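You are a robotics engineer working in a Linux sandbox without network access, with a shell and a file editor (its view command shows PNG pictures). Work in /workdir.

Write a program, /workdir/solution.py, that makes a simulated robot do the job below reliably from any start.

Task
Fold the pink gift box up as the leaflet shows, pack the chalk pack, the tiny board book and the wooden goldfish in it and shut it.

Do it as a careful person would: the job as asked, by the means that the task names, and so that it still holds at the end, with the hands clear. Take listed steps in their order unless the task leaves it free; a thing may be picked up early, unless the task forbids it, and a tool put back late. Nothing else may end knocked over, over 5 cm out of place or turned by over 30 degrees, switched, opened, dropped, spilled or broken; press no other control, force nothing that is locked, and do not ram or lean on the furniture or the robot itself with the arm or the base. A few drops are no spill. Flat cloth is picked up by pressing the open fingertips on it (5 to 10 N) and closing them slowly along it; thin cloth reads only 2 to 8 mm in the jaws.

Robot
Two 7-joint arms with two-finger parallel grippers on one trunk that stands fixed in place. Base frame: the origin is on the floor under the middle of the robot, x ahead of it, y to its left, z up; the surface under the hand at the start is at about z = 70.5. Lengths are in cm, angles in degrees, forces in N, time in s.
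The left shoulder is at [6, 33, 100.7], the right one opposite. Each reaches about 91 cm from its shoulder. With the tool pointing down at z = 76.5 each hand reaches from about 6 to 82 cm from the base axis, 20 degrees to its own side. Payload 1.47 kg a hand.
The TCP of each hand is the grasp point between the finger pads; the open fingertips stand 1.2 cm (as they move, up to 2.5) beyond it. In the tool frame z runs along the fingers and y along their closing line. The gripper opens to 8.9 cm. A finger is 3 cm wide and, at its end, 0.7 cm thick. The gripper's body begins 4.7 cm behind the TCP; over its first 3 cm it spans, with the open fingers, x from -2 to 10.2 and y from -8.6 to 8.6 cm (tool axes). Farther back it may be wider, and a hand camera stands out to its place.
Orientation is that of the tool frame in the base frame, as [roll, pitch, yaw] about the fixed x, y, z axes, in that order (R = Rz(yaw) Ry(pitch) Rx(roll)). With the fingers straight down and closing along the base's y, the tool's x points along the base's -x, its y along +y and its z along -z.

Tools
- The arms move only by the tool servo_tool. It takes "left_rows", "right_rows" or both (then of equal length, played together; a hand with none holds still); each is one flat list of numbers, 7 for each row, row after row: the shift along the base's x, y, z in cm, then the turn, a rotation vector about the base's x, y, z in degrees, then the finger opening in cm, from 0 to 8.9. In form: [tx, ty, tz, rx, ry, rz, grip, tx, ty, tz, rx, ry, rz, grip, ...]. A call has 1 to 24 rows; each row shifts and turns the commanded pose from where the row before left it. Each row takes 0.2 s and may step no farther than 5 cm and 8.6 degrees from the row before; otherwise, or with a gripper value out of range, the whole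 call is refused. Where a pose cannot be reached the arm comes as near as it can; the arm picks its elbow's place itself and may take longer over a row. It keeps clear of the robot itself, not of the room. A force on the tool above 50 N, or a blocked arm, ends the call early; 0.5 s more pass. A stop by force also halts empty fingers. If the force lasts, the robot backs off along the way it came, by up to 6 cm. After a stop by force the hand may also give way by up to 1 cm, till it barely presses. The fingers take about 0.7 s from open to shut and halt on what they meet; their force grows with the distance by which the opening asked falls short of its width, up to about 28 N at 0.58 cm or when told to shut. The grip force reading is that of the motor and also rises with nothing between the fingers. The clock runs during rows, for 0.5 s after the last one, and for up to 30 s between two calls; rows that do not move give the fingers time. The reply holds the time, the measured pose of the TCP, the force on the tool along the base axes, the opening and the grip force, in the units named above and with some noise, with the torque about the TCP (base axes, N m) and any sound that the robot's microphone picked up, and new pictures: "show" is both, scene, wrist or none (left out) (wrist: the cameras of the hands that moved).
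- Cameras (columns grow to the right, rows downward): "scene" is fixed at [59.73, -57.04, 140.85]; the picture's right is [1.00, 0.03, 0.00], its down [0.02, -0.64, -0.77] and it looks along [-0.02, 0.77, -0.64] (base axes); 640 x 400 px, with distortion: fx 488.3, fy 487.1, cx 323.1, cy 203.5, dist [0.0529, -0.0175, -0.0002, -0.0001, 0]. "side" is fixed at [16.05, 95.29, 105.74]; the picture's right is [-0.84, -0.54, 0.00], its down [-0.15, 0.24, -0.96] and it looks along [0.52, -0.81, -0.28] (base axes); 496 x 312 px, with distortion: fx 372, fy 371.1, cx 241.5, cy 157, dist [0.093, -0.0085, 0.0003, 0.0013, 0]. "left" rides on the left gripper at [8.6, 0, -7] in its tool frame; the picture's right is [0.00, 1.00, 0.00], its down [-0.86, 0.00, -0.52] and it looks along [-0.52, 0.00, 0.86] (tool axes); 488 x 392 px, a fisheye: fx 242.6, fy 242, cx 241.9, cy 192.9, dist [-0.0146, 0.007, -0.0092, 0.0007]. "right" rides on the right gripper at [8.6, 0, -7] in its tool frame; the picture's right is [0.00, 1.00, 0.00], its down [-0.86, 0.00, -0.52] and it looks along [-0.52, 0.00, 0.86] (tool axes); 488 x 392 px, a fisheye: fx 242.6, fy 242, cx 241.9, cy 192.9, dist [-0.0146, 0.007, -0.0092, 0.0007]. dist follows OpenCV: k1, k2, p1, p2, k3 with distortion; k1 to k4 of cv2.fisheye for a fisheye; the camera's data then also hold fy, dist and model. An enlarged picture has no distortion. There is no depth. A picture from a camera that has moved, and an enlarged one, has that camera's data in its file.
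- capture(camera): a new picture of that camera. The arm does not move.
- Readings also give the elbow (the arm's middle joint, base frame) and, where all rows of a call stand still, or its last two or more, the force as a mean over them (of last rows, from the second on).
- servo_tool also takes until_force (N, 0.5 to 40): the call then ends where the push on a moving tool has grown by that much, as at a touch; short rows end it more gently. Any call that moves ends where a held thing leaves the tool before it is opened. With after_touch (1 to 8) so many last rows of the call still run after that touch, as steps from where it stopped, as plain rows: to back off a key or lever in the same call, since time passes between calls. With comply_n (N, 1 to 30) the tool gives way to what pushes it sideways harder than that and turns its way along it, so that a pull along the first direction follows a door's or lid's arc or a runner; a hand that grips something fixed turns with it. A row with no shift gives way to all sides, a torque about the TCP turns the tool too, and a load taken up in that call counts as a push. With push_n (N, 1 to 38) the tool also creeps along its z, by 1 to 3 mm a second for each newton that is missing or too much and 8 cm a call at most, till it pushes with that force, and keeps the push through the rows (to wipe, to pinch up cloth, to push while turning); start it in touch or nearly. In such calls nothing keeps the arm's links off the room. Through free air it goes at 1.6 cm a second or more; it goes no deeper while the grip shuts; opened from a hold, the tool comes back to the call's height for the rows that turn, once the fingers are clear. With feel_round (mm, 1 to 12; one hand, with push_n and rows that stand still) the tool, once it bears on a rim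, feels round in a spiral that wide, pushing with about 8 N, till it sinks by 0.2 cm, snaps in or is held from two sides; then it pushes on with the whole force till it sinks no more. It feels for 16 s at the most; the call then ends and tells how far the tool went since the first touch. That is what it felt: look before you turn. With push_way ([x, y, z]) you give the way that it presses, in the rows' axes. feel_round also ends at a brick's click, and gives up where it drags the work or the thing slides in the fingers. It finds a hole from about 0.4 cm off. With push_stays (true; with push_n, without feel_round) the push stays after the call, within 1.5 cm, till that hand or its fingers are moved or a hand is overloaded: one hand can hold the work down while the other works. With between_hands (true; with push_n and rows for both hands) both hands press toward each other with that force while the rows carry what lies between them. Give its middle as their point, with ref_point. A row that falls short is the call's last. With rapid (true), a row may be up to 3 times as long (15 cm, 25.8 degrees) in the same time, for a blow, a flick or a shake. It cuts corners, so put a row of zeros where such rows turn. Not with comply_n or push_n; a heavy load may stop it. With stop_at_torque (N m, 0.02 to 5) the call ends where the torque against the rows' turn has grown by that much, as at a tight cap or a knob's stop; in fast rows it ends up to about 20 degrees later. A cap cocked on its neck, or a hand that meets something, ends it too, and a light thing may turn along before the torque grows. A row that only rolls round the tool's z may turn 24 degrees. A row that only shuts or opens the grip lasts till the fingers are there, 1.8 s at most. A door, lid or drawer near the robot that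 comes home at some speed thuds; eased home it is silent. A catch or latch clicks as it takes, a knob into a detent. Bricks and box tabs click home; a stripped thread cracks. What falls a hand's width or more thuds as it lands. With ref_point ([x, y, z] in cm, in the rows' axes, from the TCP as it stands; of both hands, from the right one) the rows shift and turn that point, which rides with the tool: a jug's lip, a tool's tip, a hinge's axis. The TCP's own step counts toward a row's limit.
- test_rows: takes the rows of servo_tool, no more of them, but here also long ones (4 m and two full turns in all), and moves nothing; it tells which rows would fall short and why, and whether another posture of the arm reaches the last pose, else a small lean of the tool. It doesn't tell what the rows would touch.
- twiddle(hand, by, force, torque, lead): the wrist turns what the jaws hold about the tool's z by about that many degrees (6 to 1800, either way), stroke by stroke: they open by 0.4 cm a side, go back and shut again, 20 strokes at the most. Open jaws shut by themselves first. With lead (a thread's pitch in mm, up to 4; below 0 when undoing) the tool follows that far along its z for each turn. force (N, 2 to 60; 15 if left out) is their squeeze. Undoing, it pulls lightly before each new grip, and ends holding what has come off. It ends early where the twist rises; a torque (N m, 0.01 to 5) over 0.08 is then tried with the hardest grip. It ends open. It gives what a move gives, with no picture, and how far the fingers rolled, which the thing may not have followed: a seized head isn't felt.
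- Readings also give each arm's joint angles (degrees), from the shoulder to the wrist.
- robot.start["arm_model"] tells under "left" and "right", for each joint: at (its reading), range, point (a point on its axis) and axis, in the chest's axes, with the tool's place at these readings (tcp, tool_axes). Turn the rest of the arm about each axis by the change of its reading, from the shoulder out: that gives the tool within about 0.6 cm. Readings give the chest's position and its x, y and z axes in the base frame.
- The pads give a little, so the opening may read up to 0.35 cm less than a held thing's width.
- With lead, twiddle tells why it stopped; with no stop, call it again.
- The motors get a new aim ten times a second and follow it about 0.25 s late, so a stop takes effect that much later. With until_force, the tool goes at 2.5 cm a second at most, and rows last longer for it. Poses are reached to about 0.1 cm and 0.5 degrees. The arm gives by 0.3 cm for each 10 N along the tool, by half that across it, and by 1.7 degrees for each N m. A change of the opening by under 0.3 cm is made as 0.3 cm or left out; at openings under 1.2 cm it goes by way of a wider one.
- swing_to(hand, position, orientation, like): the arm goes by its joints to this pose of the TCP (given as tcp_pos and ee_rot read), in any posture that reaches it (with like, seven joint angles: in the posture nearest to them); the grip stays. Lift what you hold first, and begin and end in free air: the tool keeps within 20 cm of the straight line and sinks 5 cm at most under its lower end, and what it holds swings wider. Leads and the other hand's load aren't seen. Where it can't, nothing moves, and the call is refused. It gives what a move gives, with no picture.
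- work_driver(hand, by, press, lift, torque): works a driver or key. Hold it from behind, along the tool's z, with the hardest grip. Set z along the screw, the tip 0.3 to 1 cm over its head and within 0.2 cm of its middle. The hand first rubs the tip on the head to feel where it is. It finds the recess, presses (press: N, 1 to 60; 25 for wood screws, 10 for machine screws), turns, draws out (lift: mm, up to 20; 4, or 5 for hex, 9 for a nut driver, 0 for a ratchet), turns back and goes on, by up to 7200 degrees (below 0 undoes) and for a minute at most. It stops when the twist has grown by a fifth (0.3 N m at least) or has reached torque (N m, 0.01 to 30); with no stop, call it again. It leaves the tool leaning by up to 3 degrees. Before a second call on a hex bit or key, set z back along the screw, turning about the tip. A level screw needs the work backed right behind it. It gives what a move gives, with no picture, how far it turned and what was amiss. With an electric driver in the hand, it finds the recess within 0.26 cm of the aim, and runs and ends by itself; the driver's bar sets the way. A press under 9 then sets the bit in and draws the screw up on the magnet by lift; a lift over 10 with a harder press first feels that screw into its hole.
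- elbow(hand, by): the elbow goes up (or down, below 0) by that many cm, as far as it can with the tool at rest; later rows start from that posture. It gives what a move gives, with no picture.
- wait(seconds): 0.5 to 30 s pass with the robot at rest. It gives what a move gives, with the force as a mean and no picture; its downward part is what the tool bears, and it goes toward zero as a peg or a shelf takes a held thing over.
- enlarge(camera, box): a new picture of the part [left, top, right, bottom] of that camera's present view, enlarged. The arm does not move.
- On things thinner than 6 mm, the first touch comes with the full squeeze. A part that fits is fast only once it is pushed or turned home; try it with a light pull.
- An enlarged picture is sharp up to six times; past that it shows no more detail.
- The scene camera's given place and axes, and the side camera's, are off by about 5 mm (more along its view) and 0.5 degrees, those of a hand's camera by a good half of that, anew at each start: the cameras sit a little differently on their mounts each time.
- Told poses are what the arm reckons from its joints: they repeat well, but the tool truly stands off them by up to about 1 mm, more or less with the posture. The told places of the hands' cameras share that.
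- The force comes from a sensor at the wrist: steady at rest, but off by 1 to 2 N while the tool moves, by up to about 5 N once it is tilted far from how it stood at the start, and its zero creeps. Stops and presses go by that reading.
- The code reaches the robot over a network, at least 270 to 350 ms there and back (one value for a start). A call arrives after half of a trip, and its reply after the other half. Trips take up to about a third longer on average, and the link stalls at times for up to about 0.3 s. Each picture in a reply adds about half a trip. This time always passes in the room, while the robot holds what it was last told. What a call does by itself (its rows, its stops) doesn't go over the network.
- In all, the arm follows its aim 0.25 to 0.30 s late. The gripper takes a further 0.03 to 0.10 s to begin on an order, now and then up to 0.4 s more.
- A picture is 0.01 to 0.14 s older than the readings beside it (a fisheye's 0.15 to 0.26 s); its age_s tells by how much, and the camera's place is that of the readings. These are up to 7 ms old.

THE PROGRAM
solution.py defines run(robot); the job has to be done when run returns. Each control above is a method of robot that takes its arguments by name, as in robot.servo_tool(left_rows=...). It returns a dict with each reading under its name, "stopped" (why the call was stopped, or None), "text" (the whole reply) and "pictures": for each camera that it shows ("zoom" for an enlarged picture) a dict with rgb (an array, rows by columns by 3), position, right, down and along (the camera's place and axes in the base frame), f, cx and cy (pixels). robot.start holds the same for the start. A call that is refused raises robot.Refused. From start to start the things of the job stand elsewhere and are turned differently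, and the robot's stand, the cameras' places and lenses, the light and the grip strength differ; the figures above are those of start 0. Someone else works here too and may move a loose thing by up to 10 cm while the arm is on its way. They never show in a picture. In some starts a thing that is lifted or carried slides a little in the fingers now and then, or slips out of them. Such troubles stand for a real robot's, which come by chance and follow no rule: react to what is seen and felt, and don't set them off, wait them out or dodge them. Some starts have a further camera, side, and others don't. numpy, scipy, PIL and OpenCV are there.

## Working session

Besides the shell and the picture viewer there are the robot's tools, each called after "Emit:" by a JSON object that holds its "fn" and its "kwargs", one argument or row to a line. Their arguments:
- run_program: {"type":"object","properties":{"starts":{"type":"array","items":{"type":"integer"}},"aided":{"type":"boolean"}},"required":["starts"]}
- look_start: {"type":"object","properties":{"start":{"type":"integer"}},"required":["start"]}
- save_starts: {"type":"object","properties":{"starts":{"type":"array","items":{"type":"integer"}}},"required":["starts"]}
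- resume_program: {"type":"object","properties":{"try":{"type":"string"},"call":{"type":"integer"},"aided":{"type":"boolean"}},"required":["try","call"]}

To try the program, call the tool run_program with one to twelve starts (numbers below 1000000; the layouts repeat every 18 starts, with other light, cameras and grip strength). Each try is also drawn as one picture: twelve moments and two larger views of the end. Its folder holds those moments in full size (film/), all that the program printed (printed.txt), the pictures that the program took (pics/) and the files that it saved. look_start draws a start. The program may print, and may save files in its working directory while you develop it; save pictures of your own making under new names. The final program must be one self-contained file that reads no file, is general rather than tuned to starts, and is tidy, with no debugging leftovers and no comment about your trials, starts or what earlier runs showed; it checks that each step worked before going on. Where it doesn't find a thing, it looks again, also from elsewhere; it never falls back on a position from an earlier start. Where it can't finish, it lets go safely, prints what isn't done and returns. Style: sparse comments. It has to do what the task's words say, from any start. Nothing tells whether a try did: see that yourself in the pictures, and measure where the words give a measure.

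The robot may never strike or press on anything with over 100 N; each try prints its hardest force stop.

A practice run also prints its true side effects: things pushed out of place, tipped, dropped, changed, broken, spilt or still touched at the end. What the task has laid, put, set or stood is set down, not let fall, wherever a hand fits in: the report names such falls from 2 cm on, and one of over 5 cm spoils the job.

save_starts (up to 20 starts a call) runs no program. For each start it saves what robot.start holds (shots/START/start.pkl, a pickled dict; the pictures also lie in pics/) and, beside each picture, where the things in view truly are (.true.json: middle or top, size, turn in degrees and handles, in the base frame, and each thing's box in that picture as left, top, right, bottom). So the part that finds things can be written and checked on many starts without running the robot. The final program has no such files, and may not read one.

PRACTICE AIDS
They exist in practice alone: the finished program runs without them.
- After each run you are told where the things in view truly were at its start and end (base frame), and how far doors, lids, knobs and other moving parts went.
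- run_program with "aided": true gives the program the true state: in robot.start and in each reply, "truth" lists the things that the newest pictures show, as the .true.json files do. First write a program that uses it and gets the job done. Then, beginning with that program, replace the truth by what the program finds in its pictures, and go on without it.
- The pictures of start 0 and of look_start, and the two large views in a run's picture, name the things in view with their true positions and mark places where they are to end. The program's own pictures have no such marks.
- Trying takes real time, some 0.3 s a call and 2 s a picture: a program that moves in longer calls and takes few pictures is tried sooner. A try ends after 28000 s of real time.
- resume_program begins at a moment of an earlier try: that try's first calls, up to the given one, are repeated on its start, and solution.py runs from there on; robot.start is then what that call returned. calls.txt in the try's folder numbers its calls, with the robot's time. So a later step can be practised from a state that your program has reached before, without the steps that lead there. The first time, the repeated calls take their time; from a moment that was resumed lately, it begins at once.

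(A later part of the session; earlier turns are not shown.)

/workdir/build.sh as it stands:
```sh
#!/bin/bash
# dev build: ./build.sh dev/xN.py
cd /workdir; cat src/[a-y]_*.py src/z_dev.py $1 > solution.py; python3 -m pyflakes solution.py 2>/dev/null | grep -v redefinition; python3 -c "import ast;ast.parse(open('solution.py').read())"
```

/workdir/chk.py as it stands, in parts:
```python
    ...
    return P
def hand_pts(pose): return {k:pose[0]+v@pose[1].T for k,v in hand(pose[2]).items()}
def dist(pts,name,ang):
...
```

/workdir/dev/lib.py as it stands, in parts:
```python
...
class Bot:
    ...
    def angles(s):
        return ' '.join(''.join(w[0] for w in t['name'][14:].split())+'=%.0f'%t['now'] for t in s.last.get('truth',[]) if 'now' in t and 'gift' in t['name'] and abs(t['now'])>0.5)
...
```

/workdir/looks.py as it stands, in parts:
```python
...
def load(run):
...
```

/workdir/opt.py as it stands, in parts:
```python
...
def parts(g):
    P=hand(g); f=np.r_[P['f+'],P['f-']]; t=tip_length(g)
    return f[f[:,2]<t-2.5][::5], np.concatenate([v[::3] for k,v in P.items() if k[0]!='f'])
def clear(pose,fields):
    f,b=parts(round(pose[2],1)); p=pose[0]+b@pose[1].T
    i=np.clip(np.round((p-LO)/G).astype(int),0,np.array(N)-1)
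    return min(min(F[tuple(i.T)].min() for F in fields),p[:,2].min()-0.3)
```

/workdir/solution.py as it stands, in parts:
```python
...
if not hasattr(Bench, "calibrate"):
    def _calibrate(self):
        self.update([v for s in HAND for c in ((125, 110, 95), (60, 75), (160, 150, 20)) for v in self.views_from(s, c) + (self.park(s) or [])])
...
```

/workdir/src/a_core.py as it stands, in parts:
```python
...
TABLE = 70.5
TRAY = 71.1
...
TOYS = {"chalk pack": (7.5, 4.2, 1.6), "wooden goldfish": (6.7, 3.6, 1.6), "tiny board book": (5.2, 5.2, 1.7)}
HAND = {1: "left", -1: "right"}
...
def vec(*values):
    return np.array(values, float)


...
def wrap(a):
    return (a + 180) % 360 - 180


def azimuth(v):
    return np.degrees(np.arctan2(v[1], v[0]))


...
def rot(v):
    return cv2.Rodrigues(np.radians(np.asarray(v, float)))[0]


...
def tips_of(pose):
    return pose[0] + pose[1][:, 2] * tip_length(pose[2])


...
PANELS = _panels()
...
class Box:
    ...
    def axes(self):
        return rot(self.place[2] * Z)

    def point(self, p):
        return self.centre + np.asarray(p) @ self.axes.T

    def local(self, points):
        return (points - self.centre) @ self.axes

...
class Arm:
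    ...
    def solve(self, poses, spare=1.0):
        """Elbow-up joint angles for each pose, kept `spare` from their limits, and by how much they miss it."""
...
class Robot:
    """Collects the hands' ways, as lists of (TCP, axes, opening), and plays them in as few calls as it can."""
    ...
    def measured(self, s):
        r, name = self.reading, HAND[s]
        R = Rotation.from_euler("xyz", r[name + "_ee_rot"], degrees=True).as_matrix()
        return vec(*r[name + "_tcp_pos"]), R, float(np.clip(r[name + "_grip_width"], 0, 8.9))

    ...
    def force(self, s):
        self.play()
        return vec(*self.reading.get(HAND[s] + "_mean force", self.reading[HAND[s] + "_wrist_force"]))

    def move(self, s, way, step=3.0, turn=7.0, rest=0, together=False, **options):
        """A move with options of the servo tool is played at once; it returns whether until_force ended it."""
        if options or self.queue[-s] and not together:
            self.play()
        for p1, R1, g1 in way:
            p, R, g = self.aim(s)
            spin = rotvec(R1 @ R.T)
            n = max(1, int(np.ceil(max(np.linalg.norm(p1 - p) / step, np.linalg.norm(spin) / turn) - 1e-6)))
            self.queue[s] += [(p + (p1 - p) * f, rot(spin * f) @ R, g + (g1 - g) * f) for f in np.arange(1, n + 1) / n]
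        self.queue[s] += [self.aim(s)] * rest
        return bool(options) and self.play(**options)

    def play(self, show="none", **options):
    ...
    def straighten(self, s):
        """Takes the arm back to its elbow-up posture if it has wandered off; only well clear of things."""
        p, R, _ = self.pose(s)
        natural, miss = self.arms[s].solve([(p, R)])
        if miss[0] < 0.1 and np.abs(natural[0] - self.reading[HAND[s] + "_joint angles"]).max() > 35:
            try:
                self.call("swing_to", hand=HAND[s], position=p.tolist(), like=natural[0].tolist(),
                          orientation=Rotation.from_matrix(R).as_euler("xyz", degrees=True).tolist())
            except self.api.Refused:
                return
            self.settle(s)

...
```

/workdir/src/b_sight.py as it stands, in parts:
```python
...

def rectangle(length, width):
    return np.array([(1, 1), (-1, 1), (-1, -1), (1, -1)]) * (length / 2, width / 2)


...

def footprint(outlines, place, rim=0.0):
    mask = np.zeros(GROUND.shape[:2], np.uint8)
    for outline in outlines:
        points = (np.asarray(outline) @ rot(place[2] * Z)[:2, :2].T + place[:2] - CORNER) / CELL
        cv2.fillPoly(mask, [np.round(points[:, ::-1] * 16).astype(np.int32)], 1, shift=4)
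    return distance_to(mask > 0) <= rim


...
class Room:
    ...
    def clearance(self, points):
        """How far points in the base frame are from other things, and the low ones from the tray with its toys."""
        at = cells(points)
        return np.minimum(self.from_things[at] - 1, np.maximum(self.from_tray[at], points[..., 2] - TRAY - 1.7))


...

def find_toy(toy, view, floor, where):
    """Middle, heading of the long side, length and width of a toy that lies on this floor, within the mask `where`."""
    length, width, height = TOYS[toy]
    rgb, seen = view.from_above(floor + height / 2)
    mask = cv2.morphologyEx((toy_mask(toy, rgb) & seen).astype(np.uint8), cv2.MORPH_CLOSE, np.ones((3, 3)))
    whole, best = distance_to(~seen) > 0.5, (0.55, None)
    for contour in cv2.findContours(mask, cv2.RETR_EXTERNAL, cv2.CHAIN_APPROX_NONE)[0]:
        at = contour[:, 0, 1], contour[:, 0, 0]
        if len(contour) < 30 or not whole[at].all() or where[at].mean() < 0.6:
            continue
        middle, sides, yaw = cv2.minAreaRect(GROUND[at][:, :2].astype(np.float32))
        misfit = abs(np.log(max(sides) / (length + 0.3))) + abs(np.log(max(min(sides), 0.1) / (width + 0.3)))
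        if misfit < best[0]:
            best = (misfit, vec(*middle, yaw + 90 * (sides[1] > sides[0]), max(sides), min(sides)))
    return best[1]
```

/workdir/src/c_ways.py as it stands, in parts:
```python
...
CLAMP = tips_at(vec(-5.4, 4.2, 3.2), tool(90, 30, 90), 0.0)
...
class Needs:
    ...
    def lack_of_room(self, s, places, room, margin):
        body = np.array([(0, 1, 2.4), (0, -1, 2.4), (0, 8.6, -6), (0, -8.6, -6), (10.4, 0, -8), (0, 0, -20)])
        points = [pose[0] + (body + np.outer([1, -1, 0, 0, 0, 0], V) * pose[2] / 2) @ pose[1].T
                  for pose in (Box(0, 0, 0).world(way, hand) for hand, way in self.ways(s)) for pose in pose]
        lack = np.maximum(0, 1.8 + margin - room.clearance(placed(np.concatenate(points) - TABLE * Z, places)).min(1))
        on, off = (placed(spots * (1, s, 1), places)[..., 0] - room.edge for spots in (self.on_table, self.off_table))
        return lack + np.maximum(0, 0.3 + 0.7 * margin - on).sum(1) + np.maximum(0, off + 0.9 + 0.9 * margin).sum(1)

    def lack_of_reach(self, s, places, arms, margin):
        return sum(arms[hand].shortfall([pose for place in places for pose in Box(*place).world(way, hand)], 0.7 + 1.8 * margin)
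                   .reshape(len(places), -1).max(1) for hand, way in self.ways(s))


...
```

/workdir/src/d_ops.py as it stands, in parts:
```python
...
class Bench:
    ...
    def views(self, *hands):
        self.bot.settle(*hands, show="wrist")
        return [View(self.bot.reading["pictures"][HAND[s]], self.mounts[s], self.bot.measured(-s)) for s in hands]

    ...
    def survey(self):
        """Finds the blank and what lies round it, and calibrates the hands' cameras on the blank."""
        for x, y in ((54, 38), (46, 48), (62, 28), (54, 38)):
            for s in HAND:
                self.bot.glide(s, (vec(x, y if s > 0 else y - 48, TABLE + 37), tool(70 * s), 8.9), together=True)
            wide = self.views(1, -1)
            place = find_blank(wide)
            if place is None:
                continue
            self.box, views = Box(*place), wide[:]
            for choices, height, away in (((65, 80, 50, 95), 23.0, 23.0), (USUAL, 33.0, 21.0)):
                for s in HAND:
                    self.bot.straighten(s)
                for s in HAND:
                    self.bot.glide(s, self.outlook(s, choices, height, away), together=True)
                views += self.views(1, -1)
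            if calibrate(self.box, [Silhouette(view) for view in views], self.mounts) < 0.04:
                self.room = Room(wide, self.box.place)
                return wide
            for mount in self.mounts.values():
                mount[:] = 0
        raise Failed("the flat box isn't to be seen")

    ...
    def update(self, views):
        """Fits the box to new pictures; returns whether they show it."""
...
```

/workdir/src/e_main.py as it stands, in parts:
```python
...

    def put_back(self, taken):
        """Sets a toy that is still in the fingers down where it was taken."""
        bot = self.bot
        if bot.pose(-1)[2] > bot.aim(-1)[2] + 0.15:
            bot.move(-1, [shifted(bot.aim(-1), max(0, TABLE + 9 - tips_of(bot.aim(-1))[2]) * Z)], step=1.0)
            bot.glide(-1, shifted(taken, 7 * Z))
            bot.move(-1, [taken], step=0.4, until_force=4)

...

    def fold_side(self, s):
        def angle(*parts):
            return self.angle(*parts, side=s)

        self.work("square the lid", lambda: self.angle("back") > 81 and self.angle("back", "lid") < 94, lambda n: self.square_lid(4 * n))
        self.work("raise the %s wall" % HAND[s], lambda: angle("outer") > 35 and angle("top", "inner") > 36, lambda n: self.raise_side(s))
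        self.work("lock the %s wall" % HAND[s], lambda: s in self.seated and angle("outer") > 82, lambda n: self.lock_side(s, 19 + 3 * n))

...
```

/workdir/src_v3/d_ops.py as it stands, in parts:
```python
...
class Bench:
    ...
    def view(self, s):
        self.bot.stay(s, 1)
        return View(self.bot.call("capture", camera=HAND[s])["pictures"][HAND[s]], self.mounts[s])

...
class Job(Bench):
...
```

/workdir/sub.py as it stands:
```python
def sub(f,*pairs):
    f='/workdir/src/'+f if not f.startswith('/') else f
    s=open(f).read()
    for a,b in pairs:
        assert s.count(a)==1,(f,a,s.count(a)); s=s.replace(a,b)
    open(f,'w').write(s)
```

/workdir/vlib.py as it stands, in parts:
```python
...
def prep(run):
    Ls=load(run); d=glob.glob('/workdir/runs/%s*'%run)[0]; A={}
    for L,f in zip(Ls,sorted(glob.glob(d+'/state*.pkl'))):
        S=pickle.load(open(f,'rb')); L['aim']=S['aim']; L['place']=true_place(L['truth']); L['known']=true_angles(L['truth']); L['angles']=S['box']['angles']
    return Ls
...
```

```bash
cd /workdir && cat > src/z_dev.py <<'EOF'


import builtins, pickle, sys, time, traceback
_LOG, _TRACE = open("log.txt", "w"), open("trace.txt", "w")
np.set_printoptions(precision=2, suppress=True, linewidth=200)
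def note(*a): builtins.print(*a, file=_LOG, flush=True); builtins.print(*a, file=_TRACE, flush=True)
def trace(*a): builtins.print(*a, file=_TRACE, flush=True)
print = note
NAMES = {"front wall": "front", "back wall": "back", "tuck flap": "flap"}
def _name(t):
    n = t["name"][14:]
    return NAMES.get(n, n).replace(" outer wall", " outer").replace(" inner wall", " inner").replace(" wall top", " top").replace("lid wing", "wing")
def true_angles(T): return {_name(t): t["now"] for t in T.values() if "now" in t and "gift" in t["name"]}
def abbr(k): return "".join(w[0] for w in k.split()) if " " in k else k
def short(A, least=2.5): return " ".join("%s=%.0f" % (abbr(k), v) for k, v in sorted(A.items()) if abs(v) > least)
def true_place(T):
    b = T.get("pink gift box")
    if b is None: return None
    yaw = wrap(b["yaw"] + 90); c = np.array(b["centre"][:2]); num = 0; den = 25.
    for n, p in (("front wall", (-5.4, 0)), ("back wall", (5.4, 0)), ("left outer wall", (0, 8.83)), ("right outer wall", (0, -8.83))):
        t = T.get("pink gift box " + n)
        if t: w = np.dot(p, p); num += w * wrap(azimuth(np.array(t["pivot"][:2]) - c) - azimuth(p) - yaw); den += w
    return vec(*c, yaw + num / den)
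CALLS, TRUTH, WATCH, LOOKS, MODE, JOB, BASE, STOP = [0], {}, set(), [0], {"net": True, "save": True}, [], {}, set()
def _caller():
    f = sys._getframe(1); names = []
    while f:
        n = f.f_code.co_name
        if (n in Job.__dict__ or n in Bench.__dict__) and not n.startswith("_") and n not in ("do", "work", "fold_side", "go", "glide"): names.append("%s:%d" % (n, f.f_lineno) if not names else n)
        f = f.f_back
    return "/".join(names[::-1]) or "-"
def _scene(bot):
    if "truth" not in bot.api.start: return {}
    CALLS[0] += 1
    return {t["name"]: t for t in bot.api.capture(camera="scene").get("truth", [])}
_call = Robot.call
def _logged(self, control, **a):
    r = _call(self, control, **a); CALLS[0] += 1; n = CALLS[0]
    if r.get("pictures"):
        TRUTH.clear(); TRUTH.update({t["name"]: t for t in r.get("truth", [])})
        for p in r["pictures"].values(): p["n"] = n
    ex = [l for l in r["text"].split("\n") if l.strip() and not l.startswith(("left_", "right_", "t:", "chest", "left joints", "right joints", "stopped", "picture", "Picture", "stops so far"))]
    who = _caller()
    if ex: note("   !", n, who, [e[:130] for e in ex])
    if r.get("stopped") and ("until_force" not in a or "limit" in r["stopped"]) and "left the tool" not in r["stopped"]: note("   stopped", n, who, r["stopped"][:110])
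    if control == "swing_to": note("   swing", n, who)
    if JOB and JOB[0].box is not None:
        B = JOB[0].box; parts = []
        for s, h in HAND.items():
            if h + "_rows" in a or control != "servo_tool" or JOB[0].holder == s:
                F = vec(*r.get(h + "_mean force", r[h + "_wrist_force"])) @ B.axes
                parts.append("%s%s %s F%s w%.2f" % (h[0].upper(), len(a.get(h + "_rows", ())) // 7, B.local(tips_of(self.measured(s))).round(2), F.round(0).astype(int), self.measured(s)[2]))
        extra = ""
        if any(w in who for w in WATCH) and control == "servo_tool":
            T = _scene(self); tp = true_place(T)
            extra = "| %s | d %s" % (short({k: v + 1e-9 for k, v in true_angles(T).items() if abs(v - BASE.get(k, 0)) > 1.5}, 0), None if tp is None else (tp - B.place).round(1))
        trace("    ", n, "t%.0f" % r["t"], who, " ".join(parts), {k: v for k, v in a.items() if k in ("until_force", "push_n")} or "", "STOP" if r.get("stopped") else "", extra)
    return r
Robot.call = _logged
_init = Job.__init__
def _logged_init(self, robot): _init(self, robot); JOB.append(self)
Job.__init__ = _logged_init
def _dump(self, views, prior, T):
    if not MODE["save"]: return
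    pickle.dump(dict(views=[({k: v for k, v in w.picture.items() if k != "rgb"}, [s for s in HAND if self.mounts[s] is w.mount][0], w.other_hand) for w in views], truth=T, prior=prior,
                     mounts=self.mounts, result=(self.box.place, dict(self.box.angles)), who=_caller(), n=CALLS[0]), open("look%03d.pkl" % LOOKS[0], "wb"))
_update = Bench.update
def _logged_update(self, views):
    LOOKS[0] += 1; T = dict(TRUTH); T = _scene(self.bot) | T; tp, A = true_place(T), true_angles(T)
    prior = (self.box.place.copy(), dict(self.box.angles), dict(self.before), set(self.seated), self.held_at is CLAMP)
    t = time.process_time(); ok = _update(self, views); t = time.process_time() - t
    _dump(self, views, prior, T)
    got = self.box.angles
    shown = " ".join("%s=%.0f%s" % (abbr(k), v, "(%.0f)" % A[k] if k in A else "") for k, v in sorted(got.items()) if abs(A.get(k, v) - BASE.get(k, 0)) > 2.5 or k in prior[2] or abs(A.get(k, v) - v) > 6)
    err = "" if tp is None else "err %s" % (self.box.place - tp).round(2)
    if MODE["net"] and tp is not None:
        off = {k: v for k, v in A.items() if k in got and abs(got[k] - v) > 10 and not (k[-3:] == "ear" and k.split()[0] in [HAND[s] for s in self.seated])}
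        if off or not ok or np.abs((self.box.place - tp) / (0.6, 0.6, 2.5)).max() > 1:
            err += " NET %s" % list(off); self.box.place = tp; self.box.angles.update(off); self.before = {}; ok = True
    note(" look", LOOKS[0], "n", CALLS[0], self.box.place.round(1), "d", (self.box.place - prior[0]).round(1), shown, err, "" if ok else "UNSEEN", "%.1fs" % t)
    BASE.update(got); BASE.update(A)
    return ok
Bench.update = _logged_update
_work = Job.work
def _state(self):
    if MODE["save"]: pickle.dump({k: v for k, v in self.__dict__.items() if k not in ("bot", "room", "tolerated", "box")} | {"box": self.box.__dict__, "sent": self.bot.sent, "queue": self.bot.queue,
        "held": [k for k, v in globals().items() if v is self.held_at and k.isupper()]}, open("state%04d.pkl" % CALLS[0], "wb"))
def _logged_work(self, what, done, step, look=None):
    def logged(n):
        note("#", what, n, "n", CALLS[0], "t", self.bot.reading["t"]); _state(self); step(n)
    if what in STOP: raise SystemExit
    _work(self, what, done, logged, look)
Job.work = _logged_work
_plan = Bench.plan
def _logged_plan(self, needs, sides):
    t = time.process_time(); s, goal = _plan(self, needs, sides); t = time.process_time() - t
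    if goal is not None or t > 1:
        g = self.box.place if goal is None else goal
        note("  plan", [k for k, v in globals().items() if v is needs][0], s, goal, "lack", needs.lack_of_room(s, g[None], self.room, 0).round(1), needs.lack_of_reach(s, g[None], self.bot.arms, 0).round(1), "%.1fs" % t)
    return s, goal
Bench.plan = _logged_plan
_calibrate = calibrate
def calibrate(box, silhouettes, mounts):
    prior = box.place.copy(); t = time.process_time(); m = _calibrate(box, silhouettes, mounts); t = time.process_time() - t
    T = dict(TRUTH); T = _scene(JOB[0].bot) | T; tp = true_place(T); _dump(JOB[0], [s.view for s in silhouettes], (prior,), T)
    note("calibrate %.3f" % m, box.place, "" if tp is None else "err %s" % (box.place - tp), mounts[1], mounts[-1], "%.1fs" % t, [(*t["centre"][:2], t["yaw"] % 180) for t in T.values() if "tray" in t["name"]])
    TRUTH.update(T)
    return m
_survey = Bench.survey
def _logged_survey(self):
    r = _survey(self)
    note("survey edge", self.room.edge, "tray", self.room.tray, "things cm2", (self.room.from_things == 0).sum() / 16)
    if MODE["save"]: pickle.dump((self.room.__dict__, {k: self.bot.api.start[k] for k in ("arm_model", "chest position")}), open("room.pkl", "wb"))
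    return r
Bench.survey = _logged_survey
_find_toy = find_toy
def find_toy(toy, view, floor, where):
    r = _find_toy(toy, view, floor, where); t = TRUTH.get(toy)
    if r is not None or t and floor == TRAY: (trace if r is None or t is None or np.linalg.norm(r[:2] - t["centre"][:2]) < .4 else note)("  toy", toy, "n", view.picture.get("n"), r, t and (t["centre"], round(t["yaw"] % 180)))
    return r
_run = run
def run(robot):
    try: _run(robot)
    except SystemExit: note("exit")
    except Exception: note(traceback.format_exc())
    note("END n", CALLS[0], "t", JOB[0].bot.reading["t"])
EOF
cat > dry.py <<'EOF'
# dry run without physics: python3 dry.py [layouts]
import sys,pickle,json,os,glob
os.makedirs('/tmp/dry%d'%os.getpid(),exist_ok=True)
code=''.join(open(f).read() for f in sorted(glob.glob('/workdir/src/*.py')))
chk=open('/workdir/chk.py').read().split('\n',2)[2]
EDGES=[40.5,40.5,35,45,35,50,45,40.5,40.5,40.5,45,45,40.5,40.5,40.5,40.5,35,45]
def stack():
    f=sys._getframe(1); names=[]
    while f: names.append(f.f_code.co_name); f=f.f_back
    return names
def one(n):
    G={}; os.chdir('/tmp/dry%d'%os.getpid()); exec(compile(code,'sol','exec'),G); exec(chk,G); np=G['np']; globals().update({k:G[k] for k in 'vec rot Rotation HAND tips_of TABLE Box TOYS PANELS'.split()})
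    st=pickle.load(open(f'/workdir/shots/{n}/start.pkl','rb')); T={}; st.pop('truth',None)
    for c in ('scene','left','right'):
        for t in json.load(open(f'/workdir/shots/{n}/pics/000_{c}.true.json'))['things']: T[t['name']]=t
    JOB=G['JOB']; worst={}; G['MODE']['save']=False; TAG={}
    mv=G['Robot'].move
    def move(self,s,way,*a,**k):
        names=stack(); j=JOB[0]; ang=None
        if j.box is not None: ang=dict(j.box.angles)|(j.before if 'enter' in names else {})
        tag=('/'.join([x for x in names if (x in G['Job'].__dict__ or x in G['Bench'].__dict__) and x not in('go','do','work','fold_side')][::-1]),ang,'glide' in names or 'leave' in names or 'enter' in names)
        opts={x:k.pop(x) for x in list(k) if x not in('step','turn','rest','together')}
        if opts or self.queue[-s] and not k.get('together'): self.play()
        n0=len(self.queue[s]); mv(self,s,way,*a,**k)
        for p in self.queue[s][n0:]: TAG.setdefault(tuple(p[0].round(2)),tag)
        return bool(opts) and self.play(**opts)
    G['Robot'].move=move
    class Fake:
        Refused=KeyError; start=st
        def __init__(s):
            s.p={h:(vec(*st[h+'_tcp_pos']),Rotation.from_euler('xyz',st[h+'_ee_rot'],degrees=True).as_matrix(),8.9) for h in HAND.values()}; s.t=0; s.arms={h:G['Arm'](st,h) for h in HAND.values()}
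        def reply(s,stopped=None,text='',show=None):
            r={'t':round(s.t),'stopped':stopped,'text':text}; names=stack(); j=JOB[0]
            if show: r['pictures']={h:dict(st['pictures'][h]) for h in HAND.values()}; s.t+=2
            for h,(p,R,g) in s.p.items():
                if g==0 and ('pinch' in names or j.holder and HAND[j.holder]==h and (j.held_at is G['CLAMP'] or j.held_at[2]==.28)): g=.28
                if 'take' in names and g<5 and abs(tips_of((p,R,g))[2]-72)<1: g+=.5
                r.update({h+'_tcp_pos':p,h+'_ee_rot':Rotation.from_matrix(R).as_euler('xyz',degrees=True),h+'_grip_width':g,h+'_wrist_force':[0,0,3],h+'_joint angles':s.arms[h].solve([(p,R)])[0][0] if show else np.zeros(7)})
            return r
        def servo_tool(s,left_rows=None,right_rows=None,until_force=None,show=None,**k):
            assert not(left_rows and right_rows) or len(left_rows)==len(right_rows)
            names=stack(); stop=None; PP={}
            for h,rows in (('left',left_rows),('right',right_rows)):
                if not rows: continue
                rows=np.reshape(rows,(-1,7)); assert len(rows)<=24
                assert np.linalg.norm(rows[:,:3],axis=1).max()<=5 and np.linalg.norm(rows[:,3:6],axis=1).max()<=8.6 and 0<=rows[:,6].min() and rows[:,6].max()<=8.9,rows
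                if until_force==2.5: rows=rows[:int(len(rows)*.48)]; stop='touch'
                P=PP[h]=[]
                for r in rows:
                    p,R,g=s.p[h]; s.p[h]=(p+r[:3],rot(r[3:6])@R,r[6]); P.append(s.p[h])
            dt=np.full(len(rows),.2)
            if until_force: dt=np.maximum(dt,np.linalg.norm(rows[:,:3],axis=1)/2.5)
            s.t+=dt.sum()+.9
            j=JOB[0]; B=j.box
            for h,P in PP.items():
                m=s.arms[h].solve(P)[1]; o='left' if h=='right' else 'right'; tree=None
                for i,q in enumerate(P):
                    who,ang,free=TAG.get(tuple(q[0].round(2)),('?',None,False))
                    if m[i]>.3: worst[who+' REACH '+h]=min(worst.get(who+' REACH '+h,9),-m[i])
                    if not(CHECK and B is not None and j.room is not None and i%2==0): continue
                    loc=lambda q:(B.local(q[0]),B.axes.T@q[1],q[2])
                    if tree is None or o in PP: tree=G['cKDTree'](np.concatenate(list(G['hand_pts'](loc(PP[o][i] if o in PP else s.p[o])).values()))[::3])
                    pts=np.concatenate(list(G['hand_pts'](loc(q)).values()))[::3]; near=pts[(abs(pts[:,0]-8)<22)&(abs(pts[:,1])<24)&(pts[:,2]<25)]
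                    D={'hands':tree.query(pts)[0].min()-1}
                    if not any(w in who for w in('take','stow','put_back')): D['room']=j.room.clearance(B.point(pts)).min()+.5
                    if len(near) and free and ang and ('leave' not in who or np.linalg.norm(tips_of(loc(q))*[1,1,1])>22): D.update({k:G['dist'](near,k,ang) for k in PANELS})
                    for k,d in D.items():
                        key=who+' '+h[0]+' '+k
                        if d<.6: worst[key]=min(worst.get(key,9),d)
            return s.reply(stop,show=show)
        def swing_to(s,hand,position,orientation,like): s.p[hand]=(vec(*position),Rotation.from_euler('xyz',orientation,degrees=True).as_matrix(),s.p[hand][2]); return s.reply()
        def wait(s,seconds): s.t+=seconds; return s.reply()
    J=G['Job']; stowed=set()
    def spot(self,toy,view): self.toys[toy]=vec(*T[toy]['centre'][:2],T[toy]['yaw'],*TOYS[toy][:2]); return self.toys[toy]
    J.spot_toy=spot; so=J.stow
    def stow(self,toy,*a): so(self,toy,*a); stowed.add(toy)
    J.stow=stow
    G['find_toy']=lambda toy,*a: vec(*JOB[0].box.point(vec(.7,G['SLOTS'][toy][0],0))[:2],0,*TOYS[toy][:2]) if toy in stowed else None
    ss=J.lock_side
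    def lock_side(self,s,f): ss(self,s,f); self.seated.add(s); self.box.angles.update({HAND[s] + " top": 90, HAND[s] + " inner": 90, "back": 89})
    J.lock_side=lock_side
    def upd(self,views): self.before={}; return True
    G['_update']=upd
    tp=G['true_place'](T); G['find_blank']=lambda v: tp; G['_calibrate']=lambda *a:0
    def rinit(self,views,place):
        self.edge=EDGES[n%18]; t=[t for t in T.values() if 'tray' in t['name']][0]; self.tray=vec(*t['centre'][:2],t['yaw'],1)
        tray=G['footprint']([G['rectangle'](*t['size'][:2])],self.tray,.3); self.from_tray=G['distance_to'](tray)-G['distance_to'](~tray); m=tray&False
        for t in T.values():
            if 'gift' in t['name'] or 'tray' in t['name'] or t['name'] in TOYS or 'centre' not in t or max(t['size'][:2])>40: continue
            if 'leaflet' in t['name'] and not LEAF: continue
            m|=G['footprint']([G['rectangle'](*t['size'][:2])],vec(*t['centre'][:2],t['yaw']))
        self.from_things=G['distance_to'](m)
    G['Room'].__init__=rinit
    G['run'](Fake()); G['_LOG'].close()
    L=open('log.txt').read().split('\n')
    print('==',n,tp.round(),'edge',EDGES[n%18]); print('\n'.join(l for l in L if VERB or not l.startswith((' look','#','calib','survey'))).strip())
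    print('; '.join('%s %.1f'%kv for kv in worst.items()))
CHECK='-c' in sys.argv; VERB='-v' in sys.argv; LEAF=True
for n in [int(a) for a in sys.argv[1:] if a[0]!='-']: one(n)
EOF
./build.sh /dev/null; time python3 dry.py 2 -v 2>&1 | tail -90; python3 - <<'EOF'
import json
for n in (0,2,5):
    T={}
    for c in ('scene','left','right'):
        for t in json.load(open(f'/workdir/shots/{n}/pics/000_{c}.true.json'))['things']: T[t['name']]=t
    print([(t['name'],t.get('centre'),t.get('size')) for t in T.values() if 'gift' not in t['name']])
EOF
```

```text
== 2 [50. 26.  5.] edge 35
calibrate 0.000 [50.4  26.2   4.65]  [0. 0. 0. 0. 0. 0.] [0. 0. 0. 0. 0. 0.] 0.0s []
survey edge 35 tray [ 48.8 -18.2 -93.    1. ] things cm2 0.0
# fold the front wall 0 n 4 t 20
  plan FOR_FRONT -1 [42.5 26.   6. ] lack [0.] [0.] 0.9s
Traceback (most recent call last):
  File "sol", line 1725, in run
  File "sol", line 1599, in run
  File "sol", line 1575, in do
  File "sol", line 1694, in _logged_work
  File "sol", line 1551, in work
  File "sol", line 1692, in logged
  File "sol", line 1575, in <lambda>
  File "sol", line 1190, in fold_front
  File "sol", line 1140, in bring
  File "sol", line 1160, in drag
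  File "sol", line 1032, in hold_down
  File "sol", line 915, in go
  File "/workdir/dry.py", line 23, in move
    if opts or self.queue[-s] and not k.get('together'): self.play()
                                                         ~~~~~~~~~^^
  File "sol", line 295, in play
  File "sol", line 1640, in _logged
  File "sol", line 255, in call
  File "/workdir/dry.py", line 51, in servo_tool
    dt=np.full(len(rows),.2)
               ~~~^^^^^^
TypeError: object of type 'NoneType' has no len()

END n 5 t 24

[('chalk pack', [59.8, -0.3, 71.9], [7.5, 4.2, 1.6]), ('tiny board book', [55.2, -11.1, 71.9], [5.2, 5.2, 1.7]), ('wooden goldfish', [50.9, 0.1, 71.9], [6.7, 3.6, 1.6]), ('wooden play tray', [55.2, -6.6, 71.2], [27.0, 20.0, 1.4])]
[('chalk pack', [53.6, -12.2, 71.9], [7.5, 4.2, 1.6]), ('tiny board book', [48.6, -22.7, 71.9], [5.2, 5.2, 1.7]), ('wooden goldfish', [44.8, -11.4, 71.9], [6.7, 3.6, 1.6]), ('wooden play tray', [48.8, -18.2, 71.2], [27.0, 20.0, 1.4])]
[('chalk pack', [66.7, -10.1, 71.9], [7.5, 4.2, 1.6]), ('tiny board book', [72.0, 0.3, 71.9], [5.2, 5.2, 1.7]), ('wooden goldfish', [75.5, -11.1, 71.9], [6.7, 3.6, 1.6]), ('wooden play tray', [71.7, -4.2, 71.2], [27.0, 20.0, 1.4])]
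real	0m1.951s
user	0m1.787s
sys	0m0.193s
```

```bash
cd /workdir && python3 - <<'EOF'
from sub import sub
sub('dry.py',("""            for h,rows in (('left',left_rows),('right',right_rows)):
                if not rows: continue
                rows=np.reshape(rows,(-1,7))""","""            for h,given in (('left',left_rows),('right',right_rows)):
                if not given: continue
                rows=np.reshape(given,(-1,7))"""))
EOF
time python3 dry.py 2 -v 2>&1 | tail -120
```

```text
== 2 [50. 26.  5.] edge 35
calibrate 0.000 [50.4  26.2   4.65]  [0. 0. 0. 0. 0. 0.] [0. 0. 0. 0. 0. 0.] 0.0s []
survey edge 35 tray [ 48.8 -18.2 -93.    1. ] things cm2 0.0
# fold the front wall 0 n 4 t 20
  plan FOR_FRONT -1 [42.5 26.   6. ] lack [0.] [0.] 0.9s
Traceback (most recent call last):
  File "sol", line 1725, in run
  File "sol", line 1599, in run
  File "sol", line 1575, in do
  File "sol", line 1694, in _logged_work
  File "sol", line 1551, in work
  File "sol", line 1692, in logged
  File "sol", line 1575, in <lambda>
  File "sol", line 1190, in fold_front
  File "sol", line 1140, in bring
  File "sol", line 1160, in drag
  File "sol", line 1032, in hold_down
  File "sol", line 915, in go
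  File "/workdir/dry.py", line 23, in move
    if opts or self.queue[-s] and not k.get('together'): self.play()
                                                         ~~~~~~~~~^^
  File "sol", line 295, in play
  File "sol", line 1640, in _logged
  File "sol", line 255, in call
  File "/workdir/dry.py", line 51, in servo_tool
    dt=np.full(len(rows),.2)
               ~~~^^^^^^
TypeError: object of type 'NoneType' has no len()

END n 5 t 24
Traceback (most recent call last):
  File "<stdin>", line 2, in <module>
  File "/workdir/sub.py", line 3, in sub
    s=open(f).read()
      ~~~~^^^
FileNotFoundError: [Errno 2] No such file or directory: '/workdir/src/dry.py'

real	0m1.591s
user	0m1.672s
sys	0m0.120s
```

```bash
cd /workdir && cat sub.py; python3 - <<'EOF'
from sub import sub
sub('../dry.py',("""            for h,rows in (('left',left_rows),('right',right_rows)):
                if not rows: continue
                rows=np.reshape(rows,(-1,7))""","""            for h,given in (('left',left_rows),('right',right_rows)):
                if not given: continue
                rows=np.reshape(given,(-1,7))"""))
EOF
time python3 dry.py 2 -v 2>&1 | tail -120
```

```text
def sub(f,*pairs):
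    f='/workdir/src/'+f if not f.startswith('/') else f
    s=open(f).read()
    for a,b in pairs:
        assert s.count(a)==1,(f,a,s.count(a)); s=s.replace(a,b)
    open(f,'w').write(s)
== 2 [50. 26.  5.] edge 35
calibrate 0.000 [50.4  26.2   4.65]  [0. 0. 0. 0. 0. 0.] [0. 0. 0. 0. 0. 0.] 0.0s []
survey edge 35 tray [ 48.8 -18.2 -93.    1. ] things cm2 0.0
# fold the front wall 0 n 4 t 20
  plan FOR_FRONT -1 [42.5 26.   6. ] lack [0.] [0.] 0.9s
 look 1 n 9 [50.4 26.2  4.6] d [0. 0. 0.]    0.0s
 look 2 n 13 [42.5 26.   6. ] d [0. 0. 0.]    0.0s
 look 3 n 17 [42.5 26.   6. ] d [0. 0. 0.]    0.0s
 look 4 n 21 [42.5 26.   6. ] d [0. 0. 0.] front=81   0.0s
# lift the lid 0 n 21 t 83
 look 5 n 26 [42.5 26.   6. ] d [0. 0. 0.]    0.0s
 look 6 n 34 [42.5 26.   6. ] d [0. 0. 0.] lid=13   0.0s
# lift the back wall 0 n 34 t 130
 look 7 n 39 [42.5 26.   6. ] d [0. 0. 0.]    0.0s
 look 8 n 44 [42.5 26.   6. ] d [0. 0. 0.] back=27 lid=16   0.0s
# fold the back wall 0 n 44 t 174
 look 9 n 49 [42.5 26.   6. ] d [0. 0. 0.]    0.0s
 look 10 n 56 [42.5 26.   6. ] d [0. 0. 0.] back=86 lid=16   0.0s
# fold the right ears 0 n 56 t 231
 look 11 n 61 [42.5 26.   6. ] d [0. 0. 0.] front=90   0.0s
 look 12 n 68 [42.5 26.   6. ] d [0. 0. 0.] back=86 rbe=89 rfe=89   0.0s
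# fold the left ears 0 n 68 t 286
 look 13 n 74 [42.5 26.   6. ] d [0. 0. 0.]    0.0s
 look 14 n 82 [42.5 26.   6. ] d [0. 0. 0.] back=86 lbe=89 lfe=89   0.0s
# square the lid 0 n 82 t 345
 look 15 n 87 [42.5 26.   6. ] d [0. 0. 0.] back=84 lid=-2   0.0s
# raise the left wall 0 n 87 t 368
 look 16 n 97 [42.5 26.   6. ] d [0. 0. 0.] li=12 lo=50 lt=42   0.0s
# lock the left wall 0 n 97 t 404
 look 17 n 105 [42.5 26.   6. ] d [0. 0. 0.] back=89 li=90 lo=90 lt=90   0.0s
# raise the right wall 0 n 105 t 439
  plan FOR_SIDE -1 [42.5 30.   6. ] lack [0.] [0.] 0.5s
 look 18 n 109 [42.5 30.   6. ] d [0. 0. 0.]    0.0s
 look 19 n 114 [42.5 30.   6. ] d [0. 0. 0.]    0.0s
 look 20 n 123 [42.5 30.   6. ] d [0. 0. 0.] ri=12 ro=50 rt=42   0.0s
# lock the right wall 0 n 123 t 500
 look 21 n 130 [42.5 30.   6. ] d [0. 0. 0.] ri=90 ro=90 rt=90   0.0s
# pack the chalk pack 0 n 130 t 534
  plan FOR_PACKING -1 [42.5 26.   6. ] lack [0.] [0.] 0.4s
 look 22 n 134 [42.5 26.   6. ] d [0. 0. 0.]    0.0s
 look 23 n 142 [42.5 26.   6. ] d [0. 0. 0.]    0.0s
 look 24 n 146 [42.5 26.   6. ] d [0. 0. 0.]    0.0s
# pack the wooden goldfish 0 n 146 t 587
 look 25 n 152 [42.5 26.   6. ] d [0. 0. 0.]    0.0s
 look 26 n 156 [42.5 26.   6. ] d [0. 0. 0.]    0.0s
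# pack the tiny board book 0 n 156 t 624
 look 27 n 165 [42.5 26.   6. ] d [0. 0. 0.]    0.0s
 look 28 n 169 [42.5 26.   6. ] d [0. 0. 0.]    0.0s
 look 29 n 172 [42.5 26.   6. ] d [0. 0. 0.]    0.0s
# fold the right wing 0 n 172 t 685
 look 30 n 176 [42.5 26.   6. ] d [0. 0. 0.]    0.0s
 look 31 n 181 [42.5 26.   6. ] d [0. 0. 0.] rw=91   0.0s
# fold the left wing 0 n 181 t 726
 look 32 n 186 [42.5 26.   6. ] d [0. 0. 0.]    0.0s
 look 33 n 191 [42.5 26.   6. ] d [0. 0. 0.] lw=91   0.0s
# bend the flap 0 n 191 t 774
 look 34 n 192 [42.5 26.   6. ] d [0. 0. 0.]    0.0s
 look 35 n 194 [42.5 26.   6. ] d [0. 0. 0.]    0.0s
 look 36 n 200 [42.5 26.   6. ] d [0. 0. 0.] flap=47 lid=-2   0.0s
# tuck the flap in 0 n 200 t 819
 look 37 n 205 [42.5 26.   6. ] d [0. 0. 0.] flap=97 lid=82   0.0s
# shut the lid 0 n 205 t 846
 look 38 n 209 [42.5 26.   6. ] d [0. 0. 0.] flap=88 lid=91   0.0s
 look 39 n 211 [42.5 26.   6. ] d [0. 0. 0.]    0.0s
END n 211 t 874

real	0m6.712s
user	0m6.602s
sys	0m0.291s
```

```bash
cd /workdir && export OMP_NUM_THREADS=1; (python3 dry.py 0 1 2 3 4 5 6 7 8 -c > /tmp/d1.txt 2>&1 &  python3 dry.py 9 10 11 12 13 14 15 16 17 -c > /tmp/d2.txt 2>&1; wait); cat /tmp/d1.txt /tmp/d2.txt | cut -c1-900
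```

```text
== 0 [57. 29. 20.] edge 40.5
plan FOR_FRONT 1 [48. 32.  6.] lack [0.] [0.] 0.5s
  plan FOR_BACK 1 [46. 36.  6.] lack [0.] [0.] 0.6s
  plan FOR_EARS -1 [48. 36. -6.] lack [0.] [0.] 0.6s
  plan FOR_EARS 1 [48. 34. 12.] lack [0.] [0.] 0.6s
  plan FOR_SIDE -1 [ 48.  32. -12.] lack [0.] [0.] 0.5s
  plan FOR_PACKING -1 [48. 22.  0.] lack [0.] [0.] 0.7s
  plan FOR_SHUTTING -1 [50. 20. 12.] lack [0.] [0.] 0.6s
END n 233 t 941
pack/stow/stow/glide r right wing 0.0
== 1 [55. 16. 45.] edge 40.5
Traceback (most recent call last):
  File "sol", line 1725, in run
  File "sol", line 1599, in run
  File "sol", line 1572, in do
  File "sol", line 1713, in _logged_survey
  File "sol", line 974, in survey
  File "/workdir/dry.py", line 86, in rinit
    self.edge=EDGES[n%18]; t=[t for t in T.values() if 'tray' in t['name']][0]; self.tray=vec(*t['centre'][:2],t['yaw'],1)
                             ~~~~~~~~~~~~~~~~~~~~~~~~~~~~~~~~~~~~~~~~~~~~~~^^^
IndexError: list index out of range

END n 4 t 19

== 2 [50. 26.  5.] edge 35
plan FOR_FRONT -1 [42.5 26.   6. ] lack [0.] [0.] 0.9s
  plan FOR_SIDE -1 [42.5 30.   6. ] lack [0.] [0.] 0.6s
  plan FOR_PACKING -1 [42.5 26.   6. ] lack [0.] [0.] 0.5s
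END n 211 t 874

== 3 [62. 22. -5.] edge 45
plan FOR_FRONT 1 [52.5 24.   0. ] lack [0.] [0.] 0.6s
  plan FOR_BACK 1 [48.5 30.   0. ] lack [0.] [0.] 0.7s
  plan FOR_EARS -1 [52.5 28.  -6. ] lack [0.] [0.] 0.5s
  plan FOR_EARS 1 [52.5 28.  12. ] lack [0.] [0.] 0.5s
  plan FOR_SIDE -1 [52.5 34.  12. ] lack [0.] [0.] 0.5s
  plan FOR_PACKING -1 [52.5 20.  12. ] lack [0.] [0.] 0.8s
  plan FOR_WING -1 [52.5 20.   0. ] lack [0.] [0.] 0.5s
  plan FOR_WING 1 [52.5 18.   6. ] lack [0.] [0.] 0.5s
  plan FOR_SHUTTING -1 [54.5 12.  18. ] lack [0.] [0.] 1.0s
END n 241 t 978

== 4 [55. 25. 15.] edge 35
plan FOR_FRONT 1 [42.5 20.  24. ] lack [0.] [0.] 0.6s
  plan FOR_BACK 1 [42.5 22.  24. ] lack [0.] [0.] 0.6s
  plan FOR_EARS -1 [42.5 22.  12. ] lack [0.] [0.] 0.5s
  plan FOR_SIDE -1 [42.5 22.  -6. ] lack [0.] [0.] 0.5s
END n 215 t 895
fold_ears/enter/glide/glide r room 0.3; fold_ears/enter r room -0.5
== 5 [63. 33.  9.] edge 50
plan FOR_FRONT 1 [54.5 32.  -6. ] lack [0.] [0.] 0.6s
  plan FOR_BACK 1 [51.5 26.  12. ] lack [0.] [0.] 7.1s
  plan FOR_EARS -1 [ 57.5  26.  -12. ] lack [1.3] [0.] 1.6s
  plan FOR_EARS 1 [55.5 32.  18. ] lack [1.2] [0.] 3.8s
  plan FOR_SQUARING 1 [57.5 34.   6. ] lack [0.] [0.] 0.5s
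  plan FOR_SIDE -1 [57.5 30.  -6. ] lack [0.] [0.] 0.5s
  plan FOR_PACKING -1 [57.5 20.  24. ] lack [0.] [0.] 1.9s
  plan FOR_WING -1 [57.5 22.  -6. ] lack [0.] [0.] 0.6s
  plan FOR_WING 1 [56.5 20.  12. ] lack [0.] [0.] 2.2s
  plan FOR_SHUTTING -1 [58.5 20.  24. ] lack [0.9] [6.8] 6.1s
END n 251 t 1003
survey/glide REACH right -1.2; fold_ears r room -0.1; bend_flap/pinch/enter/glide/glide REACH right -6.4; bend_flap/pinch/enter REACH right -5.9; bend_flap/pinch REACH right -4.8; bend_flap REACH right -3.9; tuck/enter/glide/glide REACH right -6.4; tuck/enter REACH right -6.1; tuck REACH right -6.0; tuck/leave REACH right -2.3; look/glide REACH right -1.3; press_lid/enter/glide/glide REACH right -3.3; press_lid/enter REACH right -2.5; press_lid/leave REACH right -2.4
== 6 [ 58.  26. -22.] edge 45
plan FOR_FRONT 1 [52.5 26.  -6. ] lack [0.] [0.] 0.5s
  plan FOR_BACK 1 [48.5 26.   0. ] lack [0.] [0.] 0.6s
  plan FOR_EARS -1 [ 52.5  30.  -12. ] lack [0.] [0.] 0.6s
  plan FOR_EARS 1 [52.5 28.  12. ] lack [0.] [0.] 0.7s
  plan FOR_SIDE -1 [52.5 28.  -6. ] lack [0.] [0.] 0.5s
  plan FOR_PACKING -1 [51.5 20.   0. ] lack [0.] [0.] 0.6s
  plan FOR_WING 1 [52.5 18.   6. ] lack [0.] [0.] 0.5s
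  plan FOR_SHUTTING -1 [53.5 14.  12. ] lack [0.] [0.] 3.7s
END n 242 t 986

== 7 [ 60.  22. -38.] edge 40.5
plan FOR_FRONT 1 [48. 22.  0.] lack [0.] [0.] 0.5s
  plan FOR_SHUTTING -1 [50. 20. 12.] lack [0.] [0.] 0.6s
END n 210 t 874

== 8 [ 57.  32. -16.] edge 40.5
plan FOR_FRONT 1 [48. 32.  0.] lack [0.] [0.] 0.5s
  plan FOR_EARS 1 [48. 32. 12.] lack [0.] [0.] 0.5s
  plan FOR_SIDE -1 [48. 32.  0.] lack [0.] [0.] 0.5s
  plan FOR_PACKING -1 [48. 22.  0.] lack [0.] [0.] 0.6s
  plan FOR_SHUTTING -1 [50. 20. 12.] lack [0.] [0.] 0.6s
END n 215 t 886

== 9 [ 57.  28. -25.] edge 40.5
plan FOR_FRONT 1 [48. 28. -6.] lack [0.] [0.] 0.6s
  plan FOR_BACK 1 [46. 28. -6.] lack [0.] [0.] 0.7s
  plan FOR_EARS -1 [47. 30.  0.] lack [0.] [0.] 0.5s
  plan FOR_SIDE -1 [48. 30. -6.] lack [0.] [0.] 0.5s
  plan FOR_PACKING -1 [48. 22.  0.] lack [0.] [0.] 0.6s
  plan FOR_SHUTTING -1 [50. 20. 12.] lack [0.] [0.] 0.5s
END n 225 t 916

== 10 [62. 17. 18.] edge 45
plan FOR_FRONT 1 [52.5 18.   6. ] lack [0.] [0.] 0.5s
  plan FOR_BACK 1 [48.5 18.   6. ] lack [0.] [0.] 0.7s
  plan FOR_EARS -1 [51.5 18.   0. ] lack [0.] [0.] 0.5s
  plan FOR_WING 1 [52.5 18.   6. ] lack [0.] [0.] 0.4s
  plan FOR_SHUTTING -1 [54.5 10.  12. ] lack [0.] [0.] 1.0s
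END n 225 t 927

== 11 [60. 20. -2.] edge 45
plan FOR_FRONT 1 [52.5 22.   0. ] lack [0.] [0.] 0.5s
  plan FOR_BACK 1 [48.5 28.   0. ] lack [0.] [0.] 0.7s
  plan FOR_EARS -1 [52.5 28.  -6. ] lack [0.] [0.] 0.5s
  plan FOR_EARS 1 [52.5 28.  12. ] lack [0.] [0.] 0.6s
  plan FOR_SIDE -1 [52.5 32.   6. ] lack [0.] [0.] 0.5s
  plan FOR_PACKING -1 [52.5 18.   6. ] lack [0.] [0.] 0.8s
  plan FOR_SHUTTING -1 [54.5 12.  18. ] lack [0.] [0.] 1.1s
END n 231 t 935
fold_front/enter REACH left -1.4
== 12 [60. 20. 11.] edge 40.5
Traceback (most recent call last):
  File "sol", line 1725, in run
  File "sol", line 1599, in run
  File "sol", line 1572, in do
  File "sol", line 1713, in _logged_survey
  File "sol", line 974, in survey
  File "/workdir/dry.py", line 89, in rinit
    if 'gift' in t['name'] or 'tray' in t['name'] or t['name'] in TOYS or 'centre' not in t or max(t['size'][:2])>40: continue
                                                                                                   ~^^^^^^^^
KeyError: 'size'

END n 4 t 19

== 13 [ 56.  25. -36.] edge 40.5
Traceback (most recent call last):
  File "sol", line 1725, in run
  File "sol", line 1599, in run
  File "sol", line 1572, in do
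  File "sol", line 1713, in _logged_survey
  File "sol", line 974, in survey
  File "/workdir/dry.py", line 89, in rinit
    if 'gift' in t['name'] or 'tray' in t['name'] or t['name'] in TOYS or 'centre' not in t or max(t['size'][:2])>40: continue
                                                                                                   ~^^^^^^^^
KeyError: 'size'

END n 5 t 26

== 14 [58. 35.  2.] edge 40.5
Traceback (most recent call last):
  File "sol", line 1725, in run
  File "sol", line 1599, in run
  File "sol", line 1572, in do
  File "sol", line 1713, in _logged_survey
  File "sol", line 974, in survey
  File "/workdir/dry.py", line 89, in rinit
    if 'gift' in t['name'] or 'tray' in t['name'] or t['name'] in TOYS or 'centre' not in t or max(t['size'][:2])>40: continue
                                                                                                   ~^^^^^^^^
KeyError: 'size'

END n 4 t 20

== 15 [55. 17. 22.] edge 40.5
plan FOR_FRONT 1 [48. 18.  6.] lack [0.] [0.] 0.5s
  plan FOR_SIDE -1 [48. 24.  6.] lack [0.] [0.] 0.5s
  plan FOR_SHUTTING -1 [50. 20. 12.] lack [0.] [0.] 0.6s
END n 211 t 874
fold_front REACH left -0.6
== 16 [46. 30. 10.] edge 35
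plan FOR_FRONT -1 [42.5 30.   6. ] lack [0.] [0.] 1.1s
  plan FOR_PACKING -1 [42.5 26.   6. ] lack [0.] [0.] 0.4s
END n 207 t 865

== 17 [ 61.  19. -11.] edge 45
plan FOR_FRONT 1 [52.5 20.   0. ] lack [0.] [0.] 0.5s
  plan FOR_BACK 1 [48.5 22.   0. ] lack [0.] [0.] 0.7s
  plan FOR_EARS -1 [51.5 22.   0. ] lack [0.] [0.] 0.6s
  plan FOR_EARS 1 [52.5 22.   6. ] lack [0.] [0.] 0.5s
  plan FOR_WING -1 [52.5 22.   0. ] lack [0.] [0.] 0.5s
  plan FOR_WING 1 [52.5 22.  12. ] lack [0.] [0.] 0.4s
  plan FOR_SHUTTING -1 [54.5 10.  12. ] lack [0.] [0.] 1.0s
END n 234 t 958
```

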